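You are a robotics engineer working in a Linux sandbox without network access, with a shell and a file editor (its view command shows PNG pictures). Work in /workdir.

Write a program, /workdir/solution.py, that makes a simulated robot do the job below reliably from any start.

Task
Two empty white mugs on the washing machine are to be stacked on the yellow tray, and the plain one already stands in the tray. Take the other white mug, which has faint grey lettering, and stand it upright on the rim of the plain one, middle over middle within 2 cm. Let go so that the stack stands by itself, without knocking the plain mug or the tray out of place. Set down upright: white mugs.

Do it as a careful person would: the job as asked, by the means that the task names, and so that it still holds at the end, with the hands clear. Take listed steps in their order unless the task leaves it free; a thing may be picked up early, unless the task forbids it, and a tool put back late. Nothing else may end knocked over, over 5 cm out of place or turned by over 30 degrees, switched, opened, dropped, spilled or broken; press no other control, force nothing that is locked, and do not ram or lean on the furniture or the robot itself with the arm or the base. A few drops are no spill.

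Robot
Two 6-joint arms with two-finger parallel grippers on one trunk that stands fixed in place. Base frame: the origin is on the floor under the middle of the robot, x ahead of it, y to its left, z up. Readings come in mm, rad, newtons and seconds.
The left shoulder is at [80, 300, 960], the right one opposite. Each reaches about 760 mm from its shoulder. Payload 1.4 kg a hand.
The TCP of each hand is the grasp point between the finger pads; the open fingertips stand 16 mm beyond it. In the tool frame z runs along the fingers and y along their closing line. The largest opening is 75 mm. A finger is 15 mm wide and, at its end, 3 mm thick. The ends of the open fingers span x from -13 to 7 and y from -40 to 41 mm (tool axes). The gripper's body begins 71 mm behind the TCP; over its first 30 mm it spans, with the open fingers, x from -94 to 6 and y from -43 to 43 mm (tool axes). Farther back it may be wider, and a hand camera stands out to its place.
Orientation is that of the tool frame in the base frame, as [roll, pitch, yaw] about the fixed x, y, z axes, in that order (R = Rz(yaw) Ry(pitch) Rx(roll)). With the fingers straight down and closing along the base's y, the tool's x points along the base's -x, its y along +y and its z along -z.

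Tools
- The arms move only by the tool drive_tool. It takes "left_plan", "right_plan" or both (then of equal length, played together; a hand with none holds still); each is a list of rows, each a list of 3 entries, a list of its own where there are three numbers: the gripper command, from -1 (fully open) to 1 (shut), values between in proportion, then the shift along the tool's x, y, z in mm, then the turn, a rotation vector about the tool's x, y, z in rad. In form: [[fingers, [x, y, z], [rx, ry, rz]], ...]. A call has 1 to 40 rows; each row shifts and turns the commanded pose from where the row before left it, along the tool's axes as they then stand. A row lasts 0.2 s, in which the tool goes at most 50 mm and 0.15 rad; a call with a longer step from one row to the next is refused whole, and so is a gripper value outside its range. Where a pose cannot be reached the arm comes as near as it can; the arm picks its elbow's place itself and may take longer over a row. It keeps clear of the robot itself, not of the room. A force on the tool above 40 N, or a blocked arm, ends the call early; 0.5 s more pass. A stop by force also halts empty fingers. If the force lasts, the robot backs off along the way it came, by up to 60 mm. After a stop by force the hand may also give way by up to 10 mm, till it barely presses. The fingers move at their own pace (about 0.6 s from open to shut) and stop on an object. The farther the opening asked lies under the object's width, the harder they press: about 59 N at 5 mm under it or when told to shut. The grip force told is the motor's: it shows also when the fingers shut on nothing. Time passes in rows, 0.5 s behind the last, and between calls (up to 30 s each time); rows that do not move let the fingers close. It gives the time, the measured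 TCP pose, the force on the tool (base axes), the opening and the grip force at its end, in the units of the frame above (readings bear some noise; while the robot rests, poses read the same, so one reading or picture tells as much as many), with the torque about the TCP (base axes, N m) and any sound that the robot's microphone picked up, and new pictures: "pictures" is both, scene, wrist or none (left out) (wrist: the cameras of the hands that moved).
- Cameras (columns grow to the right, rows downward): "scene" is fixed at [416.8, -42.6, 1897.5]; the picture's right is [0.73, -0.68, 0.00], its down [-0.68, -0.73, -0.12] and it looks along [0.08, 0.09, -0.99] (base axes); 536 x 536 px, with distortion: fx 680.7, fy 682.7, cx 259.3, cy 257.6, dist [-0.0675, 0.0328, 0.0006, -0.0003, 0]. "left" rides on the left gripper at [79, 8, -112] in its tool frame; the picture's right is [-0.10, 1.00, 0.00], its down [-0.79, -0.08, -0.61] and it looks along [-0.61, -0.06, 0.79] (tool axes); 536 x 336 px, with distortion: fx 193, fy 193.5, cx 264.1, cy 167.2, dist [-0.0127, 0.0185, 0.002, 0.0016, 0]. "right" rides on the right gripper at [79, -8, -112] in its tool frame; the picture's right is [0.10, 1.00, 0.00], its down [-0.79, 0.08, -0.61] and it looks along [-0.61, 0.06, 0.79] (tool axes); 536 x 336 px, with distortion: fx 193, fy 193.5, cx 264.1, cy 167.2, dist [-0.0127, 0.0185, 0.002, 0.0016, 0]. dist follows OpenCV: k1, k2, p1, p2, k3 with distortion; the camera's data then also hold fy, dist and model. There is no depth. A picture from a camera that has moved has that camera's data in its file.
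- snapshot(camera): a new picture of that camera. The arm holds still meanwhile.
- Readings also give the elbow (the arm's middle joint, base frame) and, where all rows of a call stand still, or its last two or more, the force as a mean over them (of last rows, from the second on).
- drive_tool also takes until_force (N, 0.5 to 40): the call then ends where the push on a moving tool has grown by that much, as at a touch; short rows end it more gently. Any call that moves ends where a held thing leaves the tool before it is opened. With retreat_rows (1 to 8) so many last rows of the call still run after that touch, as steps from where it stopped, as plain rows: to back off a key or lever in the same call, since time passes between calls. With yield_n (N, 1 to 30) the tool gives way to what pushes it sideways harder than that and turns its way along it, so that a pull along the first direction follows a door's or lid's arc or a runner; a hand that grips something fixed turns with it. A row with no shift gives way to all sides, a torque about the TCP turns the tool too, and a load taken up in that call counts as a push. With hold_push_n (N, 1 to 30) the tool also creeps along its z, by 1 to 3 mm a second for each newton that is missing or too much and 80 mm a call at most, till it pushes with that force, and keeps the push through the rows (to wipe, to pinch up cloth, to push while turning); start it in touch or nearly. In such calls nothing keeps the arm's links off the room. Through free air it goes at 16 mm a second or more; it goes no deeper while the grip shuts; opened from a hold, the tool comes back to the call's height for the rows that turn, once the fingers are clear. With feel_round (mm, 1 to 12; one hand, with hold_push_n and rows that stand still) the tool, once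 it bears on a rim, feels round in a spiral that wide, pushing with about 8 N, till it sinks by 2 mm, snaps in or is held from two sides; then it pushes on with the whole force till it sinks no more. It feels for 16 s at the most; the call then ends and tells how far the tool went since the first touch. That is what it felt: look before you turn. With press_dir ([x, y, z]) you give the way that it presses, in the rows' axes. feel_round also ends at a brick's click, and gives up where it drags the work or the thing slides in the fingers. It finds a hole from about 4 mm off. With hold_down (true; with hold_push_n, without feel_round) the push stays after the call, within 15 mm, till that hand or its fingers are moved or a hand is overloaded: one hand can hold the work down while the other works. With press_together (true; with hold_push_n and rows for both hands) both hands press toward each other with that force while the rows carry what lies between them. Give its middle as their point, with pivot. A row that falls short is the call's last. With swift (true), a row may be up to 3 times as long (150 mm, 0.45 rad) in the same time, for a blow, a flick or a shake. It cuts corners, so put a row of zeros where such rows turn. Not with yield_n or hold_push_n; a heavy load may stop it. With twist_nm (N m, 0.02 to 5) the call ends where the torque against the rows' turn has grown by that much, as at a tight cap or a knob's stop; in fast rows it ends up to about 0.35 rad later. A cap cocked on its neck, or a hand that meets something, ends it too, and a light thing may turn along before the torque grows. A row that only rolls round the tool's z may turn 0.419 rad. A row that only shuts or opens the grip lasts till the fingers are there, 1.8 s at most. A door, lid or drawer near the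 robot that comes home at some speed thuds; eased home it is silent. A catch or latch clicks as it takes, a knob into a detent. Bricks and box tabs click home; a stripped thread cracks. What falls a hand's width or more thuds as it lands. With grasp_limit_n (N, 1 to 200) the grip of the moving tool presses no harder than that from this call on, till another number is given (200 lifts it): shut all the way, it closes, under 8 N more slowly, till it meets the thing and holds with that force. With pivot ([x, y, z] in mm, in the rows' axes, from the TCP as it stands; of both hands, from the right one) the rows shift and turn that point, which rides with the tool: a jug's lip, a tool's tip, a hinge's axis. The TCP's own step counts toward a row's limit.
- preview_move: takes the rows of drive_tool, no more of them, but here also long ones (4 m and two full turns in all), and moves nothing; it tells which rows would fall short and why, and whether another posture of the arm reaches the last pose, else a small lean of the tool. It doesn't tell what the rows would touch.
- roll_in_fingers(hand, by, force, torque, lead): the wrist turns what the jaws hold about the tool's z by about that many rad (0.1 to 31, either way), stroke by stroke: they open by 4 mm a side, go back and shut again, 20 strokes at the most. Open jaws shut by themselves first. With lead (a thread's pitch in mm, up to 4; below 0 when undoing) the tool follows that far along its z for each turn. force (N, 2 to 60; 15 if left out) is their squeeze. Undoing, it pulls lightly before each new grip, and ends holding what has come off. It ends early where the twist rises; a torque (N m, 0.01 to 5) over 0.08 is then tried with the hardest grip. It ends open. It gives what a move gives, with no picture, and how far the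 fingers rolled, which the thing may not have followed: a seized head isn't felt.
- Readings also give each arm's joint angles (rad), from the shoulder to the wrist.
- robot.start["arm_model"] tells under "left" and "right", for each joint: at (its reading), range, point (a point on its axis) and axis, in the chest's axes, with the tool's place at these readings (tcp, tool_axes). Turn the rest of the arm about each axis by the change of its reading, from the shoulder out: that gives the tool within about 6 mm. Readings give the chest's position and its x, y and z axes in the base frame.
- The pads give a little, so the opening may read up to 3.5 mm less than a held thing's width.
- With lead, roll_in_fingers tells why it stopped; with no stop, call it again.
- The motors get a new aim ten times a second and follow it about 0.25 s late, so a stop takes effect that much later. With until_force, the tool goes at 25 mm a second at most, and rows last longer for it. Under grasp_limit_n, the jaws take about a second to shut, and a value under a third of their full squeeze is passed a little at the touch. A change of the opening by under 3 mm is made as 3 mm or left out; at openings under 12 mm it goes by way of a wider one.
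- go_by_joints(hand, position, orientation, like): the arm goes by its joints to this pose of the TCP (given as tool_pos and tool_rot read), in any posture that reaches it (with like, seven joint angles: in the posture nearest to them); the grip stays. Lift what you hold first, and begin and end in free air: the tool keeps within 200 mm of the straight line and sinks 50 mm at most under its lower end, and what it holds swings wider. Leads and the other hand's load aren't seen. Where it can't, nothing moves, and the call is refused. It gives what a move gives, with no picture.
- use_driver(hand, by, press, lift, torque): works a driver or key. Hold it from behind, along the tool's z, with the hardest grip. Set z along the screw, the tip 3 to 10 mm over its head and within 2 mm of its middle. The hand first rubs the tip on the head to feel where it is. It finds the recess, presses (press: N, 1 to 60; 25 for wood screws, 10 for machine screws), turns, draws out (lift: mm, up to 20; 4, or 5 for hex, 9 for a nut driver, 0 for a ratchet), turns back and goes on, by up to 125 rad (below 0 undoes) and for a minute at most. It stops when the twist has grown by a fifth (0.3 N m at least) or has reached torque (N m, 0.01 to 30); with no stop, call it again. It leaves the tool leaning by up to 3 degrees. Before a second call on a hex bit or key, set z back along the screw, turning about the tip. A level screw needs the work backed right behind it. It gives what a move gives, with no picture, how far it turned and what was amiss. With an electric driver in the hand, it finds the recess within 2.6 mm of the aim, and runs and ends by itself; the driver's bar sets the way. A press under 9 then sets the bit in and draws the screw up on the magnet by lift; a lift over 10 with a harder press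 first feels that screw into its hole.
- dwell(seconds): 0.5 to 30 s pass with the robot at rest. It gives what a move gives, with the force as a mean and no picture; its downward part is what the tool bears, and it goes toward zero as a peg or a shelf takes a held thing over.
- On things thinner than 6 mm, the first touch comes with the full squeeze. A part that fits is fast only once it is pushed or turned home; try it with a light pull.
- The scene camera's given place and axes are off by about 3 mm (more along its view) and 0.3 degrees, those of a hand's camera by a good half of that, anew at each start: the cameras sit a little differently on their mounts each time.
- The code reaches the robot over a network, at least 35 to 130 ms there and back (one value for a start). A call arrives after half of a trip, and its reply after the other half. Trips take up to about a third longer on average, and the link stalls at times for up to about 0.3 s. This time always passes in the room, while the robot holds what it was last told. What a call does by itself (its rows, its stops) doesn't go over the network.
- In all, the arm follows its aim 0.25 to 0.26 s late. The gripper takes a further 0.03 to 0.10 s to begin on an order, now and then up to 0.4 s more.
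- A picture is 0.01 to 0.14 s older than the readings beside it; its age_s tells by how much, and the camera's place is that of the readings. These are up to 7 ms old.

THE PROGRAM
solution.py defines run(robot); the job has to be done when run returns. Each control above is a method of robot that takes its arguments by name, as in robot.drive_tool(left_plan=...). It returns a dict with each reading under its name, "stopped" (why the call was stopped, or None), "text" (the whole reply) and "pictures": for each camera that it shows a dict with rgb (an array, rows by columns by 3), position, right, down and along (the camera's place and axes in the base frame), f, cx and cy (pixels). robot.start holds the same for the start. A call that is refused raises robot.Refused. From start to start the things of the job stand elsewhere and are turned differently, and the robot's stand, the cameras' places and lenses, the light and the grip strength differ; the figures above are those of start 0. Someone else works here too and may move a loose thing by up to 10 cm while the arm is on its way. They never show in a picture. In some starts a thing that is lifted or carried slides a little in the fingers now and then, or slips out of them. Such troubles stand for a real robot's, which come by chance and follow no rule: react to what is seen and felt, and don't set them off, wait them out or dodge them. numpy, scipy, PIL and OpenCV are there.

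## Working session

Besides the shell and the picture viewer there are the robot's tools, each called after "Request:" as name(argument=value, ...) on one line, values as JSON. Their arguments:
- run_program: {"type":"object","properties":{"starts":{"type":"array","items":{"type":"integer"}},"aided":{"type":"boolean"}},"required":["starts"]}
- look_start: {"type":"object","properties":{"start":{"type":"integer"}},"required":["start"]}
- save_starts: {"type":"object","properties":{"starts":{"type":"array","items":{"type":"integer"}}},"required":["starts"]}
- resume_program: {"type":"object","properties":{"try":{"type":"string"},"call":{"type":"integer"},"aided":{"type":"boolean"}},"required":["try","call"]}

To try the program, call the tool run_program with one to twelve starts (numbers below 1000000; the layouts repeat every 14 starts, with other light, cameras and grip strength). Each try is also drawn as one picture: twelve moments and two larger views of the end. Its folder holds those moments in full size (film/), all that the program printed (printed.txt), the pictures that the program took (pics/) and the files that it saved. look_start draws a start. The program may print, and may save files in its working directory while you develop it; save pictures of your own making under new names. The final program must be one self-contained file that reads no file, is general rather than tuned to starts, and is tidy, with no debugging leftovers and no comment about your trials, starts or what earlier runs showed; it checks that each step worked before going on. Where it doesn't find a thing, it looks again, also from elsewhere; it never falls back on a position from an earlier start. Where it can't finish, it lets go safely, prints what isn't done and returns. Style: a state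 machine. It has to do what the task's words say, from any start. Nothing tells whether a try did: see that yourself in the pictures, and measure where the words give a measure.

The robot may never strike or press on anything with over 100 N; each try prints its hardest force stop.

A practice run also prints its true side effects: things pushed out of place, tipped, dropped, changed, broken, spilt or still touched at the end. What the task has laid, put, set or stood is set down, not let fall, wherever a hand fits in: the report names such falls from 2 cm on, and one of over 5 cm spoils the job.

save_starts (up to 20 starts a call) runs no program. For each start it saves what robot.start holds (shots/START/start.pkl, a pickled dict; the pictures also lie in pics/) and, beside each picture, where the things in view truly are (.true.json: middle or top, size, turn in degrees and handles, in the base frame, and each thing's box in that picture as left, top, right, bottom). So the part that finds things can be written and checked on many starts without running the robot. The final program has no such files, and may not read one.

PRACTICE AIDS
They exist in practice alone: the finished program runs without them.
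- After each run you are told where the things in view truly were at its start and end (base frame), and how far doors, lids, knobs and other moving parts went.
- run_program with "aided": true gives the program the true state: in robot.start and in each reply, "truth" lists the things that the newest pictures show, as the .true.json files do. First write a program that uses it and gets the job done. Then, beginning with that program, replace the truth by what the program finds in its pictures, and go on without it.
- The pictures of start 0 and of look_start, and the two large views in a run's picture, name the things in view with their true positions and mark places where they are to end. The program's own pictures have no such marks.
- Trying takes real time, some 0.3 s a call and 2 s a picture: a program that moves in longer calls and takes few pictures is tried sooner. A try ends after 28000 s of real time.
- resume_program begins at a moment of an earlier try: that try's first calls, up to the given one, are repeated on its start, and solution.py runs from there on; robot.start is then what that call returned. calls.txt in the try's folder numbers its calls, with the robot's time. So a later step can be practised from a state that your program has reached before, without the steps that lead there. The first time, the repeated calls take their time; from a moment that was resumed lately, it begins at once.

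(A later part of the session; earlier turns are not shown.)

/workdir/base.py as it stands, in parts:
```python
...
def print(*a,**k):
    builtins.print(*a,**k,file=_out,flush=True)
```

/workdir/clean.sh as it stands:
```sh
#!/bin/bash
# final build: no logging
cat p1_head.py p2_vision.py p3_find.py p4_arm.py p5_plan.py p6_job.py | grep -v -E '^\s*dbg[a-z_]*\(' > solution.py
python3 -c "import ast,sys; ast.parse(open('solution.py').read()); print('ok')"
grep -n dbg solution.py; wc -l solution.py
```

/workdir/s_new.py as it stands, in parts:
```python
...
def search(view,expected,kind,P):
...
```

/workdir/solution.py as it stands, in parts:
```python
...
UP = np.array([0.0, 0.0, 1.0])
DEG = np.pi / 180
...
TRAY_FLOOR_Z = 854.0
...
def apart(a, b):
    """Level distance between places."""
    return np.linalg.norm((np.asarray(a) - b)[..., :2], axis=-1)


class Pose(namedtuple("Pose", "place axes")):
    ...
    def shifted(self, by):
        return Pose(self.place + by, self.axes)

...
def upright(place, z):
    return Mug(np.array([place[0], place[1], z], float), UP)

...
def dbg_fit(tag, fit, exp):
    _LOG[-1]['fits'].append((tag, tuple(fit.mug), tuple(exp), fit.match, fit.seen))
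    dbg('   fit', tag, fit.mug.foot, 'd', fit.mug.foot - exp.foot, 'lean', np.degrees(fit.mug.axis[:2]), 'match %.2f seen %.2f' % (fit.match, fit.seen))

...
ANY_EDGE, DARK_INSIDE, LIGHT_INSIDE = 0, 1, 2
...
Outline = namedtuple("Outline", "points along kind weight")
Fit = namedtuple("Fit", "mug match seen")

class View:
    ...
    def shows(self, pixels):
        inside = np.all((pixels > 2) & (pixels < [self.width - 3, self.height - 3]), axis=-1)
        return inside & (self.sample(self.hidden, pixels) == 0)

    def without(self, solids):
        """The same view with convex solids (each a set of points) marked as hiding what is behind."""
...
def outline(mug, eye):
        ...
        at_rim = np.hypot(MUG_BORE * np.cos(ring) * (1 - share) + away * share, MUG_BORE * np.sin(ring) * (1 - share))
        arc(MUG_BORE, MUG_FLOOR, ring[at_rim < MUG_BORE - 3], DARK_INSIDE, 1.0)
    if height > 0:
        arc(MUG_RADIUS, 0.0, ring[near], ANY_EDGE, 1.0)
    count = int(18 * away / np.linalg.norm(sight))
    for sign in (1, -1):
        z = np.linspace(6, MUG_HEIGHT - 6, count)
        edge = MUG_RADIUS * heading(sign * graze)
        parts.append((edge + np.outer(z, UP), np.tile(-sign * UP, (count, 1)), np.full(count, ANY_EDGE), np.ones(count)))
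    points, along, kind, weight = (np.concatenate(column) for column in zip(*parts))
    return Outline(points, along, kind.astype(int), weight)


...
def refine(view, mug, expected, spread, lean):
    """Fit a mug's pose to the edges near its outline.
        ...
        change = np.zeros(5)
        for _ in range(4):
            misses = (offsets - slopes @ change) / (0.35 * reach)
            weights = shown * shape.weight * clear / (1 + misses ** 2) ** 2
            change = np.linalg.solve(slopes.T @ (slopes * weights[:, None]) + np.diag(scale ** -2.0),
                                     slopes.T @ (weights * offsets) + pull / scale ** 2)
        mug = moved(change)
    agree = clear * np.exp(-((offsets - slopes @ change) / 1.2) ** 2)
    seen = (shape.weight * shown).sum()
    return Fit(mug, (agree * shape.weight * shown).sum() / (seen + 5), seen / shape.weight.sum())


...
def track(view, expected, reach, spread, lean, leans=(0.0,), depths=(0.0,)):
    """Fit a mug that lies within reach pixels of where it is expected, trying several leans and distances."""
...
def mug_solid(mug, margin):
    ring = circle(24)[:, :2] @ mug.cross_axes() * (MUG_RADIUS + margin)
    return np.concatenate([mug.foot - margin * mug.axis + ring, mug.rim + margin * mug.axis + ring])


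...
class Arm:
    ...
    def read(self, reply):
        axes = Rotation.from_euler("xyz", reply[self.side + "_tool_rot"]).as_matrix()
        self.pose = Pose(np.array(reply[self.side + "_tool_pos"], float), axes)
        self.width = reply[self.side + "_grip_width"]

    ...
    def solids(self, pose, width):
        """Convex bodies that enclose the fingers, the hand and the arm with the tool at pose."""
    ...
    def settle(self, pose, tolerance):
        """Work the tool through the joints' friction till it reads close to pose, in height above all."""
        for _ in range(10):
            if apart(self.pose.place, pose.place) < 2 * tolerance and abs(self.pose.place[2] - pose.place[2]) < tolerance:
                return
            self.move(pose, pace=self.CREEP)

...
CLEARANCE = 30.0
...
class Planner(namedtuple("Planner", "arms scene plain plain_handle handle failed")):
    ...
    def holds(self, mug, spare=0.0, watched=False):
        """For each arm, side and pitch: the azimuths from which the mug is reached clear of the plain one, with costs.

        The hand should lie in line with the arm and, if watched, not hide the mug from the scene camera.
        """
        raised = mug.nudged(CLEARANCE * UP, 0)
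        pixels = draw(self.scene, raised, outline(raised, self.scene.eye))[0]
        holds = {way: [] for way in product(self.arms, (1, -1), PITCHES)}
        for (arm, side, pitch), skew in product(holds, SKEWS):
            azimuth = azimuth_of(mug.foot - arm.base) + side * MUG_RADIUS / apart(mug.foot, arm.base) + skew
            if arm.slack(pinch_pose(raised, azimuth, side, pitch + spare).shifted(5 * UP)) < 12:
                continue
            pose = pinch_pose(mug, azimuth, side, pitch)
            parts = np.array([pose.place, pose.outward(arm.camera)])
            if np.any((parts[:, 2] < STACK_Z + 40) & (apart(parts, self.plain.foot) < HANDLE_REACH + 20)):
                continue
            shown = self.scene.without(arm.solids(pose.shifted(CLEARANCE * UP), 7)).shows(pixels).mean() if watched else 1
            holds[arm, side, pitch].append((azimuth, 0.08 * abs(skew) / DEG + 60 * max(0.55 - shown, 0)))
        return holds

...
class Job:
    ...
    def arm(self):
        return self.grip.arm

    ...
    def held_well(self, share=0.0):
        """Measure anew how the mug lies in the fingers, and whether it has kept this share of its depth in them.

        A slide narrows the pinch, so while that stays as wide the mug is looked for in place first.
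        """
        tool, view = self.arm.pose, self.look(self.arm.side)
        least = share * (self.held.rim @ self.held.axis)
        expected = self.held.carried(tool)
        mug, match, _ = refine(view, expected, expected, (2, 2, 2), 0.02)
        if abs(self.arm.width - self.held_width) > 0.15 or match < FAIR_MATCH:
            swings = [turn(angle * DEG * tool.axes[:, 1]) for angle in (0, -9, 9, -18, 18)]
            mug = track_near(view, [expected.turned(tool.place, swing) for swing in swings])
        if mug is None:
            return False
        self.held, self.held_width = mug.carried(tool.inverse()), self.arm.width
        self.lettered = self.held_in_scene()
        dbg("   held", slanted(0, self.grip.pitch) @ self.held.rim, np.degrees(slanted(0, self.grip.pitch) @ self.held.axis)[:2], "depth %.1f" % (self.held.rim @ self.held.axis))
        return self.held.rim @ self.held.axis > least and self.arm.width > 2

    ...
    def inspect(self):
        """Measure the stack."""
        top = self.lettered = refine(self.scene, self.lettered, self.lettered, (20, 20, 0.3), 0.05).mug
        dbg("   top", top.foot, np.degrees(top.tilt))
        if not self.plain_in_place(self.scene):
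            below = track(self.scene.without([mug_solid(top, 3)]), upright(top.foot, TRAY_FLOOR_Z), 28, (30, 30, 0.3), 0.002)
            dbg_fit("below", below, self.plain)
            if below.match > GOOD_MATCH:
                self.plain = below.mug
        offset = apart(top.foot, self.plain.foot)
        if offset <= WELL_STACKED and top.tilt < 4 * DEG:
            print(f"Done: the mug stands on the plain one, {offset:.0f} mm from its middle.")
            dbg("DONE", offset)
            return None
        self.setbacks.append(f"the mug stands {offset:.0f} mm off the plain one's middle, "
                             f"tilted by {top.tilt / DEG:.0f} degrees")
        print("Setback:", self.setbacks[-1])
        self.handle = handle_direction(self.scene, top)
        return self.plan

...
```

Request:
run_program(starts=[78,148,176,190,168,182,165,171], aided=true)

```text
start 78: the program ran to its end; ended at 59 s after 44 calls; force stops 0; side effects: none; picture: runs/035_start78/film.png
truly, at the start (base frame, mm): wrapped mug blank middle [546.0, -137.0, 898.0], turned 90.0 degrees; plain mug middle [567.0, 80.0, 902.0], turned 90.0 degrees; washing machine start button middle [384.0, -255.0, 760.0], slid to -0.0 (shut 0.0, open 2.0); tumble dryer start button middle [364.0, 385.0, 760.0], slid to -0.0 (shut 0.0, open 2.0); washing machine soap drawer middle [467.0, 186.0, 770.0], slid to 0.0 (shut 0.0, open 200.0); washing machine power button middle [384.0, -150.0, 760.0], slid to -0.0 (shut 0.0, open 2.0); tumble dryer power button middle [364.0, 490.0, 760.0], slid to -0.0 (shut 0.0, open 2.0); finished work tray middle [550.0, 80.0, 865.0], turned -180.0 degrees; washing machine program dial middle [376.0, 5.0, 776.0], turned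 to -0.0 degrees (shut 0.0, open 315.0); lint roller middle [520.0, 550.0, 876.0], turned 100.0 degrees; laundry detergent middle [740.0, -120.0, 991.0], turned -90.0 degrees; fabric softener middle [760.0, 120.0, 981.0], turned -100.0 degrees
truly, at the end (base frame, mm): wrapped mug blank middle [568.0, 85.0, 999.0], turned 99.0 degrees; plain mug middle [567.0, 80.0, 902.0], turned 90.0 degrees; washing machine start button middle [384.0, -255.0, 760.0], slid to -0.0 (shut 0.0, open 2.0); washing machine soap drawer middle [467.0, 186.0, 770.0], slid to 0.0 (shut 0.0, open 200.0); washing machine power button middle [384.0, -150.0, 760.0], slid to -0.0 (shut 0.0, open 2.0); finished work tray middle [550.0, 80.0, 865.0], turned -180.0 degrees; lint roller middle [520.0, 550.0, 876.0], turned 100.0 degrees; washing machine program dial middle [376.0, 5.0, 776.0], turned to -0.0 degrees (shut 0.0, open 315.0)
truly, parts that move: washing machine start button slides from 0 (shut) to 2 (open) mm: -0 at the start, -0 to -0 on the way, -0 at the end; tumble dryer start button slides from 0 (shut) to 2 (open) mm: -0 at the start, -0 to -0 on the way, -0 at the end; washing machine soap drawer slides from 0 (shut) to 200 (open) mm: 0 at the start, 0 to 0 on the way, 0 at the end; washing machine power button slides from 0 (shut) to 2 (open) mm: -0 at the start, -0 to -0 on the way, -0 at the end; tumble dryer power button slides from 0 (shut) to 2 (open) mm: -0 at the start, -0 to -0 on the way, -0 at the end; washing machine program dial turns from 0 (shut) to 315 (open) degrees: -0 at the start, -0 to -0 on the way, -0 at the end
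Done: the mug stands on the plain one, 3 mm from its middle.

start 148: the program ran to its end; ended at 59 s after 46 calls; force stops 0; side effects: none; picture: runs/035_start148/film.png
truly, at the start (base frame, mm): wrapped mug blank middle [546.0, -137.0, 898.0], turned 90.0 degrees; plain mug middle [567.0, 80.0, 902.0], turned 90.0 degrees; washing machine start button middle [384.0, -255.0, 760.0], slid to -0.0 (shut 0.0, open 2.0); tumble dryer start button middle [364.0, 385.0, 760.0], slid to -0.0 (shut 0.0, open 2.0); washing machine soap drawer middle [467.0, 186.0, 770.0], slid to 0.0 (shut 0.0, open 200.0); washing machine power button middle [384.0, -150.0, 760.0], slid to -0.0 (shut 0.0, open 2.0); tumble dryer power button middle [364.0, 490.0, 760.0], slid to -0.0 (shut 0.0, open 2.0); finished work tray middle [550.0, 80.0, 865.0], turned -180.0 degrees; lint roller middle [520.0, 550.0, 876.0], turned 100.0 degrees; washing machine program dial middle [376.0, 5.0, 776.0], turned to -0.0 degrees (shut 0.0, open 315.0); laundry detergent middle [740.0, -120.0, 991.0], turned -90.0 degrees; fabric softener middle [760.0, 120.0, 981.0], turned -100.0 degrees
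truly, at the end (base frame, mm): wrapped mug blank middle [566.0, 80.0, 999.0], turned 96.0 degrees; plain mug middle [567.0, 80.0, 902.0], turned 90.0 degrees; washing machine start button middle [384.0, -255.0, 760.0], slid to -0.0 (shut 0.0, open 2.0); washing machine soap drawer middle [467.0, 186.0, 770.0], slid to 0.0 (shut 0.0, open 200.0); washing machine power button middle [384.0, -150.0, 760.0], slid to -0.0 (shut 0.0, open 2.0); finished work tray middle [550.0, 80.0, 865.0], turned 180.0 degrees; lint roller middle [520.0, 550.0, 876.0], turned 100.0 degrees; washing machine program dial middle [376.0, 5.0, 776.0], turned to -0.0 degrees (shut 0.0, open 315.0)
truly, parts that move: washing machine start button slides from 0 (shut) to 2 (open) mm: -0 at the start, -0 to -0 on the way, -0 at the end; tumble dryer start button slides from 0 (shut) to 2 (open) mm: -0 at the start, -0 to -0 on the way, -0 at the end; washing machine soap drawer slides from 0 (shut) to 200 (open) mm: 0 at the start, 0 to 0 on the way, 0 at the end; washing machine power button slides from 0 (shut) to 2 (open) mm: -0 at the start, -0 to -0 on the way, -0 at the end; tumble dryer power button slides from 0 (shut) to 2 (open) mm: -0 at the start, -0 to -0 on the way, -0 at the end; washing machine program dial turns from 0 (shut) to 315 (open) degrees: -0 at the start, -0 to -0 on the way, -0 at the end
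Done: the mug stands on the plain one, 2 mm from its middle.

start 176: the program ran to its end; ended at 73 s after 52 calls; force stops 0; side effects: none; picture: runs/035_start176/film.png
truly, at the start (base frame, mm): wrapped mug blank middle [546.0, -137.0, 898.0], turned 90.0 degrees; plain mug middle [567.0, 80.0, 902.0], turned 90.0 degrees; washing machine start button middle [384.0, -255.0, 760.0], slid to -0.0 (shut 0.0, open 2.0); tumble dryer start button middle [364.0, 385.0, 760.0], slid to -0.0 (shut 0.0, open 2.0); washing machine soap drawer middle [467.0, 186.0, 770.0], slid to 0.0 (shut 0.0, open 200.0); washing machine power button middle [384.0, -150.0, 760.0], slid to -0.0 (shut 0.0, open 2.0); tumble dryer power button middle [364.0, 490.0, 760.0], slid to -0.0 (shut 0.0, open 2.0); finished work tray middle [550.0, 80.0, 865.0], turned -180.0 degrees; washing machine program dial middle [376.0, 5.0, 776.0], turned to -0.0 degrees (shut 0.0, open 315.0); lint roller middle [520.0, 550.0, 876.0], turned 100.0 degrees; laundry detergent middle [740.0, -120.0, 991.0], turned -90.0 degrees; fabric softener middle [760.0, 120.0, 981.0], turned -100.0 degrees
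truly, at the end (base frame, mm): wrapped mug blank middle [567.0, 82.0, 999.0], turned 92.0 degrees; plain mug middle [567.0, 80.0, 902.0], turned 90.0 degrees; washing machine start button middle [384.0, -255.0, 760.0], slid to -0.0 (shut 0.0, open 2.0); washing machine soap drawer middle [467.0, 186.0, 770.0], slid to 0.0 (shut 0.0, open 200.0); washing machine power button middle [384.0, -150.0, 760.0], slid to -0.0 (shut 0.0, open 2.0); finished work tray middle [550.0, 80.0, 865.0], turned 180.0 degrees; washing machine program dial middle [376.0, 5.0, 776.0], turned to -0.0 degrees (shut 0.0, open 315.0)
truly, parts that move: washing machine start button slides from 0 (shut) to 2 (open) mm: -0 at the start, -0 to -0 on the way, -0 at the end; tumble dryer start button slides from 0 (shut) to 2 (open) mm: -0 at the start, -0 to -0 on the way, -0 at the end; washing machine soap drawer slides from 0 (shut) to 200 (open) mm: 0 at the start, 0 to 0 on the way, 0 at the end; washing machine power button slides from 0 (shut) to 2 (open) mm: -0 at the start, -0 to -0 on the way, -0 at the end; tumble dryer power button slides from 0 (shut) to 2 (open) mm: -0 at the start, -0 to -0 on the way, -0 at the end; washing machine program dial turns from 0 (shut) to 315 (open) degrees: -0 at the start, -0 to -0 on the way, -0 at the end
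Done: the mug stands on the plain one, 1 mm from its middle.

start 190: the program ran to its end; ended at 60 s after 55 calls; force stops 0; side effects: none; picture: runs/035_start190/film.png
truly, at the start (base frame, mm): wrapped mug blank middle [546.0, -137.0, 898.0], turned 90.0 degrees; plain mug middle [567.0, 80.0, 902.0], turned 90.0 degrees; washing machine start button middle [384.0, -255.0, 760.0], slid to -0.0 (shut 0.0, open 2.0); tumble dryer start button middle [364.0, 385.0, 760.0], slid to -0.0 (shut 0.0, open 2.0); washing machine soap drawer middle [467.0, 186.0, 770.0], slid to 0.0 (shut 0.0, open 200.0); washing machine power button middle [384.0, -150.0, 760.0], slid to -0.0 (shut 0.0, open 2.0); tumble dryer power button middle [364.0, 490.0, 760.0], slid to -0.0 (shut 0.0, open 2.0); finished work tray middle [550.0, 80.0, 865.0], turned -180.0 degrees; washing machine program dial middle [376.0, 5.0, 776.0], turned to -0.0 degrees (shut 0.0, open 315.0); lint roller middle [520.0, 550.0, 876.0], turned 100.0 degrees; tumble dryer program dial middle [356.0, 645.0, 776.0], turned to -0.0 degrees (shut 0.0, open 315.0); laundry detergent middle [740.0, -120.0, 991.0], turned -90.0 degrees; fabric softener middle [760.0, 120.0, 981.0], turned -100.0 degrees
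truly, at the end (base frame, mm): wrapped mug blank middle [569.0, 84.0, 999.0], turned 106.0 degrees; plain mug middle [567.0, 80.0, 902.0], turned 90.0 degrees; tumble dryer start button middle [364.0, 385.0, 760.0], slid to -0.0 (shut 0.0, open 2.0); washing machine start button middle [384.0, -255.0, 760.0], slid to -0.0 (shut 0.0, open 2.0); washing machine soap drawer middle [467.0, 186.0, 770.0], slid to 0.0 (shut 0.0, open 200.0); washing machine power button middle [384.0, -150.0, 760.0], slid to -0.0 (shut 0.0, open 2.0); lint roller middle [520.0, 550.0, 876.0], turned 100.0 degrees; finished work tray middle [550.0, 80.0, 865.0], turned -180.0 degrees; washing machine program dial middle [376.0, 5.0, 776.0], turned to -0.0 degrees (shut 0.0, open 315.0)
truly, parts that move: washing machine start button slides from 0 (shut) to 2 (open) mm: -0 at the start, -0 to -0 on the way, -0 at the end; tumble dryer start button slides from 0 (shut) to 2 (open) mm: -0 at the start, -0 to -0 on the way, -0 at the end; washing machine soap drawer slides from 0 (shut) to 200 (open) mm: 0 at the start, 0 to 0 on the way, 0 at the end; washing machine power button slides from 0 (shut) to 2 (open) mm: -0 at the start, -0 to -0 on the way, -0 at the end; tumble dryer power button slides from 0 (shut) to 2 (open) mm: -0 at the start, -0 to -0 on the way, -0 at the end; washing machine program dial turns from 0 (shut) to 315 (open) degrees: -0 at the start, -0 to -0 on the way, -0 at the end; tumble dryer program dial turns from 0 (shut) to 315 (open) degrees: -0 at the start, -0 to -0 on the way, -0 at the end
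Done: the mug stands on the plain one, 2 mm from its middle.

start 168: the program ran to its end; ended at 67 s after 56 calls; force stops 0; side effects: none; picture: runs/035_start168/film.png
truly, at the start (base frame, mm): wrapped mug blank middle [582.0, -97.0, 898.0], turned 90.0 degrees; plain mug middle [617.0, 130.0, 902.0], turned 90.0 degrees; washing machine start button middle [434.0, -205.0, 760.0], slid to -0.0 (shut 0.0, open 2.0); washing machine soap drawer middle [517.0, 236.0, 770.0], slid to 0.0 (shut 0.0, open 200.0); tumble dryer start button middle [414.0, 435.0, 760.0], slid to -0.0 (shut 0.0, open 2.0); washing machine power button middle [434.0, -100.0, 760.0], slid to -0.0 (shut 0.0, open 2.0); finished work tray middle [600.0, 130.0, 865.0], turned -180.0 degrees; tumble dryer power button middle [414.0, 540.0, 760.0], slid to -0.0 (shut 0.0, open 2.0); washing machine program dial middle [426.0, 55.0, 776.0], turned to -0.0 degrees (shut 0.0, open 315.0); lint roller middle [570.0, 600.0, 876.0], turned 100.0 degrees; fabric softener middle [810.0, 170.0, 981.0], turned -100.0 degrees
truly, at the end (base frame, mm): wrapped mug blank middle [617.0, 134.0, 999.0], turned 109.0 degrees; plain mug middle [617.0, 130.0, 902.0], turned 90.0 degrees; washing machine start button middle [434.0, -205.0, 760.0], slid to -0.0 (shut 0.0, open 2.0); washing machine soap drawer middle [517.0, 236.0, 770.0], slid to 0.0 (shut 0.0, open 200.0); washing machine power button middle [434.0, -100.0, 760.0], slid to -0.0 (shut 0.0, open 2.0); washing machine program dial middle [426.0, 55.0, 776.0], turned to -0.0 degrees (shut 0.0, open 315.0); finished work tray middle [600.0, 130.0, 865.0], turned -180.0 degrees; lint roller middle [570.0, 600.0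, 876.0], turned 100.0 degrees
truly, parts that move: washing machine start button slides from 0 (shut) to 2 (open) mm: -0 at the start, -0 to -0 on the way, -0 at the end; washing machine soap drawer slides from 0 (shut) to 200 (open) mm: 0 at the start, 0 to 0 on the way, 0 at the end; tumble dryer start button slides from 0 (shut) to 2 (open) mm: -0 at the start, -0 to -0 on the way, -0 at the end; washing machine power button slides from 0 (shut) to 2 (open) mm: -0 at the start, -0 to -0 on the way, -0 at the end; tumble dryer power button slides from 0 (shut) to 2 (open) mm: -0 at the start, -0 to -0 on the way, -0 at the end; washing machine program dial turns from 0 (shut) to 315 (open) degrees: -0 at the start, -0 to -0 on the way, -0 at the end
Done: the mug stands on the plain one, 2 mm from its middle.

start 182: the program ran to its end; ended at 59 s after 52 calls; force stops 0; side effects: none; picture: runs/035_start182/film.png
truly, at the start (base frame, mm): wrapped mug blank middle [582.0, -97.0, 898.0], turned 90.0 degrees; plain mug middle [617.0, 130.0, 902.0], turned 90.0 degrees; washing machine start button middle [434.0, -205.0, 760.0], slid to -0.0 (shut 0.0, open 2.0); washing machine soap drawer middle [517.0, 236.0, 770.0], slid to 0.0 (shut 0.0, open 200.0); tumble dryer start button middle [414.0, 435.0, 760.0], slid to -0.0 (shut 0.0, open 2.0); washing machine power button middle [434.0, -100.0, 760.0], slid to -0.0 (shut 0.0, open 2.0); finished work tray middle [600.0, 130.0, 865.0], turned -180.0 degrees; washing machine program dial middle [426.0, 55.0, 776.0], turned to -0.0 degrees (shut 0.0, open 315.0); tumble dryer power button middle [414.0, 540.0, 760.0], slid to -0.0 (shut 0.0, open 2.0); lint roller middle [570.0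, 600.0, 876.0], turned 100.0 degrees; fabric softener middle [810.0, 170.0, 981.0], turned -100.0 degrees
truly, at the end (base frame, mm): wrapped mug blank middle [622.0, 136.0, 999.0], turned 108.0 degrees; plain mug middle [617.0, 130.0, 902.0], turned 90.0 degrees; washing machine start button middle [434.0, -205.0, 760.0], slid to -0.0 (shut 0.0, open 2.0); washing machine soap drawer middle [517.0, 236.0, 770.0], slid to 0.0 (shut 0.0, open 200.0); washing machine power button middle [434.0, -100.0, 760.0], slid to -0.0 (shut 0.0, open 2.0); washing machine program dial middle [426.0, 55.0, 776.0], turned to -0.0 degrees (shut 0.0, open 315.0); finished work tray middle [600.0, 130.0, 865.0], turned -180.0 degrees
truly, parts that move: washing machine start button slides from 0 (shut) to 2 (open) mm: -0 at the start, -0 to -0 on the way, -0 at the end; washing machine soap drawer slides from 0 (shut) to 200 (open) mm: 0 at the start, 0 to 0 on the way, 0 at the end; tumble dryer start button slides from 0 (shut) to 2 (open) mm: -0 at the start, -0 to -0 on the way, -0 at the end; washing machine power button slides from 0 (shut) to 2 (open) mm: -0 at the start, -0 to -0 on the way, -0 at the end; washing machine program dial turns from 0 (shut) to 315 (open) degrees: -0 at the start, -0 to -0 on the way, -0 at the end; tumble dryer power button slides from 0 (shut) to 2 (open) mm: -0 at the start, -0 to -0 on the way, -0 at the end
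Done: the mug stands on the plain one, 6 mm from its middle.

start 165: the program ran to its end; ended at 44 s after 38 calls; force stops 0; side effects: none; picture: runs/035_start165/film.png
truly, at the start (base frame, mm): wrapped mug blank middle [572.0, -87.0, 898.0], turned 90.0 degrees; plain mug middle [617.0, 180.0, 902.0], turned 90.0 degrees; washing machine soap drawer middle [517.0, 286.0, 770.0], slid to 0.0 (shut 0.0, open 200.0); washing machine start button middle [434.0, -155.0, 760.0], slid to -0.0 (shut 0.0, open 2.0); tumble dryer start button middle [414.0, 485.0, 760.0], slid to -0.0 (shut 0.0, open 2.0); washing machine program dial middle [426.0, 105.0, 776.0], turned to -0.0 degrees (shut 0.0, open 315.0); finished work tray middle [600.0, 180.0, 865.0], turned -180.0 degrees; washing machine power button middle [434.0, -50.0, 760.0], slid to -0.0 (shut 0.0, open 2.0); tumble dryer power button middle [414.0, 590.0, 760.0], slid to -0.0 (shut 0.0, open 2.0); lint roller middle [570.0, 650.0, 876.0], turned 100.0 degrees; fabric softener middle [810.0, 220.0, 981.0], turned -100.0 degrees
truly, at the end (base frame, mm): wrapped mug blank middle [618.0, 191.0, 999.0], turned 120.0 degrees; plain mug middle [617.0, 180.0, 902.0], turned 90.0 degrees; washing machine soap drawer middle [517.0, 286.0, 770.0], slid to 0.0 (shut 0.0, open 200.0); washing machine start button middle [434.0, -155.0, 760.0], slid to -0.0 (shut 0.0, open 2.0); washing machine program dial middle [426.0, 105.0, 776.0], turned to -0.0 degrees (shut 0.0, open 315.0); finished work tray middle [600.0, 180.0, 865.0], turned -180.0 degrees; washing machine power button middle [434.0, -50.0, 760.0], slid to -0.0 (shut 0.0, open 2.0)
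truly, parts that move: washing machine soap drawer slides from 0 (shut) to 200 (open) mm: 0 at the start, 0 to 0 on the way, 0 at the end; washing machine start button slides from 0 (shut) to 2 (open) mm: -0 at the start, -0 to -0 on the way, -0 at the end; tumble dryer start button slides from 0 (shut) to 2 (open) mm: -0 at the start, -0 to -0 on the way, -0 at the end; washing machine program dial turns from 0 (shut) to 315 (open) degrees: -0 at the start, -0 to -0 on the way, -0 at the end; washing machine power button slides from 0 (shut) to 2 (open) mm: -0 at the start, -0 to -0 on the way, -0 at the end; tumble dryer power button slides from 0 (shut) to 2 (open) mm: -0 at the start, -0 to -0 on the way, -0 at the end
Done: the mug stands on the plain one, 4 mm from its middle.

start 171: the program ran to its end; ended at 176 s after 132 calls; force stops 0; side effects: none; picture: runs/035_start171/film.png
truly, at the start (base frame, mm): wrapped mug blank middle [591.0, -67.0, 898.0], turned 90.0 degrees; plain mug middle [567.0, 130.0, 902.0], turned 90.0 degrees; washing machine soap drawer middle [467.0, 236.0, 770.0], slid to 0.0 (shut 0.0, open 200.0); washing machine start button middle [384.0, -205.0, 760.0], slid to -0.0 (shut 0.0, open 2.0); tumble dryer start button middle [364.0, 435.0, 760.0], slid to -0.0 (shut 0.0, open 2.0); finished work tray middle [550.0, 130.0, 865.0], turned -180.0 degrees; washing machine power button middle [384.0, -100.0, 760.0], slid to -0.0 (shut 0.0, open 2.0); tumble dryer power button middle [364.0, 540.0, 760.0], slid to -0.0 (shut 0.0, open 2.0); washing machine program dial middle [376.0, 55.0, 776.0], turned to -0.0 degrees (shut 0.0, open 315.0); lint roller middle [520.0, 600.0, 876.0], turned 100.0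 degrees; fabric softener middle [760.0, 170.0, 981.0], turned -100.0 degrees; tumble dryer program dial middle [356.0, 695.0, 776.0], turned to -0.0 degrees (shut 0.0, open 315.0); laundry detergent middle [740.0, -70.0, 991.0], turned -90.0 degrees; lid middle [760.0, 170.0, 1098.0], turned -100.0 degrees
truly, at the end (base frame, mm): wrapped mug blank middle [568.0, 138.0, 999.0], turned 115.0 degrees; plain mug middle [567.0, 130.0, 902.0], turned 90.0 degrees; washing machine start button middle [384.0, -205.0, 760.0], slid to -0.0 (shut 0.0, open 2.0); washing machine soap drawer middle [467.0, 236.0, 770.0], slid to 0.0 (shut 0.0, open 200.0); finished work tray middle [550.0, 130.0, 865.0], turned 180.0 degrees; washing machine power button middle [384.0, -100.0, 760.0], slid to -0.0 (shut 0.0, open 2.0); washing machine program dial middle [376.0, 55.0, 776.0], turned to -0.0 degrees (shut 0.0, open 315.0); lint roller middle [520.0, 600.0, 876.0], turned 100.0 degrees; tumble dryer program dial middle [356.0, 695.0, 776.0], turned to -0.0 degrees (shut 0.0, open 315.0)
truly, parts that move: washing machine soap drawer slides from 0 (shut) to 200 (open) mm: 0 at the start, 0 to 0 on the way, 0 at the end; washing machine start button slides from 0 (shut) to 2 (open) mm: -0 at the start, -0 to -0 on the way, -0 at the end; tumble dryer start button slides from 0 (shut) to 2 (open) mm: -0 at the start, -0 to -0 on the way, -0 at the end; washing machine power button slides from 0 (shut) to 2 (open) mm: -0 at the start, -0 to -0 on the way, -0 at the end; tumble dryer power button slides from 0 (shut) to 2 (open) mm: -0 at the start, -0 to -0 on the way, -0 at the end; washing machine program dial turns from 0 (shut) to 315 (open) degrees: -0 at the start,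 -0 to -0 on the way, -0 at the end; tumble dryer program dial turns from 0 (shut) to 315 (open) degrees: -0 at the start, -0 to -0 on the way, -0 at the end
Setback: the arm halted (stopped in row 7 (left hand): the held thing left the tool; the commanded pose is now the measured one)
Setback: the arm halted (stopped in row 9 (left hand): the held thing left the tool; the commanded pose is now the measured one)
Done: the mug stands on the plain one, 3 mm from its middle.
```

```bash
cd /workdir && for f in p0_dbg p2_vision p3_find p4_arm p5_plan p6_job; do cp $f.py bak/${f}_v10.py; done; python3 - <<'E'
def sub(f,old,new):
    s=open(f).read(); assert s.count(old)==1,(f,old,s.count(old)); open(f,'w').write(s.replace(old,new))
import glob
def where(old):
    r=[f for f in sorted(glob.glob('p[0-9]_*.py')) if old in open(f).read()]
    assert len(r)==1,(old,r); return r[0]
def rep(old,new): sub(where(old),old,new)
rep('Fit = namedtuple("Fit", "mug match seen")','Fit = namedtuple("Fit", "mug match")')
rep('''    seen = (shape.weight * shown).sum()
    return Fit(mug, (agree * shape.weight * shown).sum() / (seen + 5), seen / shape.weight.sum())
''','''    return Fit(mug, (agree * shape.weight * shown).sum() / (shape.weight[shown].sum() + 5))
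''')
rep('mug, match, _ = refine(','mug, match = refine(')
rep('tuple(exp), fit.match, fit.seen))','tuple(exp), fit.match, 0))')
rep("'match %.2f seen %.2f' % (fit.match, fit.seen))","'match %.2f' % fit.match)")
rep('''        parts.append((edge + np.outer(z, UP), np.tile(-sign * UP, (count, 1)), np.full(count, ANY_EDGE), np.ones(count)))
''','''        ones = np.ones(count)
        parts.append((edge + np.outer(z, UP), np.outer(ones, -sign * UP), ANY_EDGE * ones, ones))
''')
rep('''            if apart(self.pose.place, pose.place) < 2 * tolerance and abs(self.pose.place[2] - pose.place[2]) < tolerance:
''','''            miss = self.pose.place - pose.place
            if np.hypot(*miss[:2]) < 2 * tolerance and abs(miss[2]) < tolerance:
''')
rep('''            shown = self.scene.without(arm.solids(pose.shifted(CLEARANCE * UP), 7)).shows(pixels).mean() if watched else 1
            holds[arm, side, pitch].append((azimuth, 0.08 * abs(skew) / DEG + 60 * max(0.55 - shown, 0)))
''','''            cost = 0.08 * abs(skew) / DEG
            if watched:
                shown = self.scene.without(arm.solids(pose.shifted(CLEARANCE * UP), 7)).shows(pixels).mean()
                cost += 60 * max(0.55 - shown, 0)
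            holds[arm, side, pitch].append((azimuth, cost))
''')
rep('''            below = track(self.scene.without([mug_solid(top, 3)]), upright(top.foot, TRAY_FLOOR_Z), 28, (30, 30, 0.3), 0.002)
''','''            around = self.scene.without([mug_solid(top, 3)])
            below = track(around, upright(top.foot, TRAY_FLOOR_Z), 28, (30, 30, 0.3), 0.002)
''')
E
grep -n "\.seen" p*.py; ./clean.sh; awk 'length>120{print FILENAME": "FNR}' solution.py
python3 - <<'E'
import ast,re
src=open('/workdir/solution.py').read(); t=ast.parse(src)
names=set()
for n in ast.walk(t):
    if isinstance(n,(ast.FunctionDef,ast.ClassDef)): names.add(n.name)
    if isinstance(n,ast.Name) and isinstance(n.ctx,ast.Store): names.add(n.id)
    if isinstance(n,ast.Attribute) and isinstance(n.ctx,ast.Store): names.add(n.attr)
print('used once:',[x for x in sorted(names) if len(re.findall(r'\b'+x+r'\b',src))<2])
for fn in ast.walk(t):
    if isinstance(fn,ast.FunctionDef):
        st={n.id for n in ast.walk(fn) if isinstance(n,ast.Name) and isinstance(n.ctx,ast.Store)}|{a.arg for a in fn.args.args}
        ld={n.id for n in ast.walk(fn) if isinstance(n,ast.Name) and isinstance(n.ctx,ast.Load)}
        u=st-ld-{'_','self'}
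        if u: print(fn.name,u)
print([l for l in src.split('\n') if re.search(r'open\(|truth|pickle|import ',l)])
E
grep -n "#" solution.py | cut -c1-150
```

```text
ok
1181 solution.py
used once: []
['import re', 'from collections import namedtuple', 'from itertools import product', 'import cv2', 'import numpy as np', 'from scipy.spatial.transform import Rotation']
18:# The things of the job.
30:# ---------------------------------------------------------------- geometry
122:# ------------------------------------------------------------------ vision
127:FAIR_MATCH = 0.36  # enough where a mug is just where it was expected
466:# -------------------------------------------------------------------- arms
483:    CREEP = 5.0  # the slowest pace, in mm a row
484:    EASE = 10.0  # by how much the aim can sink while the joints' friction holds the tool
612:# ---------------------------------------------------------------- planning
614:# side +1: the hand is left of the mug; pick and place are the hand's azimuths; cost counts in degrees of pitch.
618:PINCH_CHORD = 39.0  # a finger that spans more of the round wall wedges the mug out
621:SPARE_PITCH = 7 * DEG  # reach kept in hand for righting a mug that has slid
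622:TWIST = 12 * DEG  # by how much a mug may turn as it is pinched and let go
623:STEEP_PITCH = 48 * DEG  # from here on the fingers lie deep on the wall
624:DETOUR_COST = 4.0  # what setting the mug down on the way has to gain
626:FRONT_BERTH = 50.0  # a mug farther in front of the plain one is close to the worktop's edge
627:TRAY_BERTH = 230.0  # a mug less far beside the plain one is close to the tray's edge
723:# ----------------------------------------------------------------- the job
726:WIDEST_PINCH = 7.8  # a wider one lies too deep on the round wall
727:FIRM_PINCH = 5.5  # a narrower one has slid out toward the fingertips
728:WELL_STACKED = 15.0  # the largest offset that is left as it is
731:SAG_OUT, SAG_DOWN, SAG_PITCH = 11.0, 21.0, 4 * DEG  # how the hand gives way under a mug
744:        self.scene = None          # the view of the last survey
745:        self.sighted = None        # the plain and the lettered mug, as far as that view shows them
746:        self.plain = None          # the mug in the tray
747:        self.lettered = None       # the mug to be moved, where it was last seen
748:        self.home = None           # where it last stood on the worktop
749:        self.plain_handle = None   # the azimuths of the two handles
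754:        self.failed = []           # the grips that went wrong with the mug where it stands now
755:        self.held = None           # the lettered mug in the tool's frame, while it is pinched
756:        self.held_width = None     # the fingers' opening when that was measured
759:        self.plain_hidden = False  # the plain mug is in place but can't be seen under the held one
802:    # Seeing.
873:    # Moving with the mug.
931:    # States.
```

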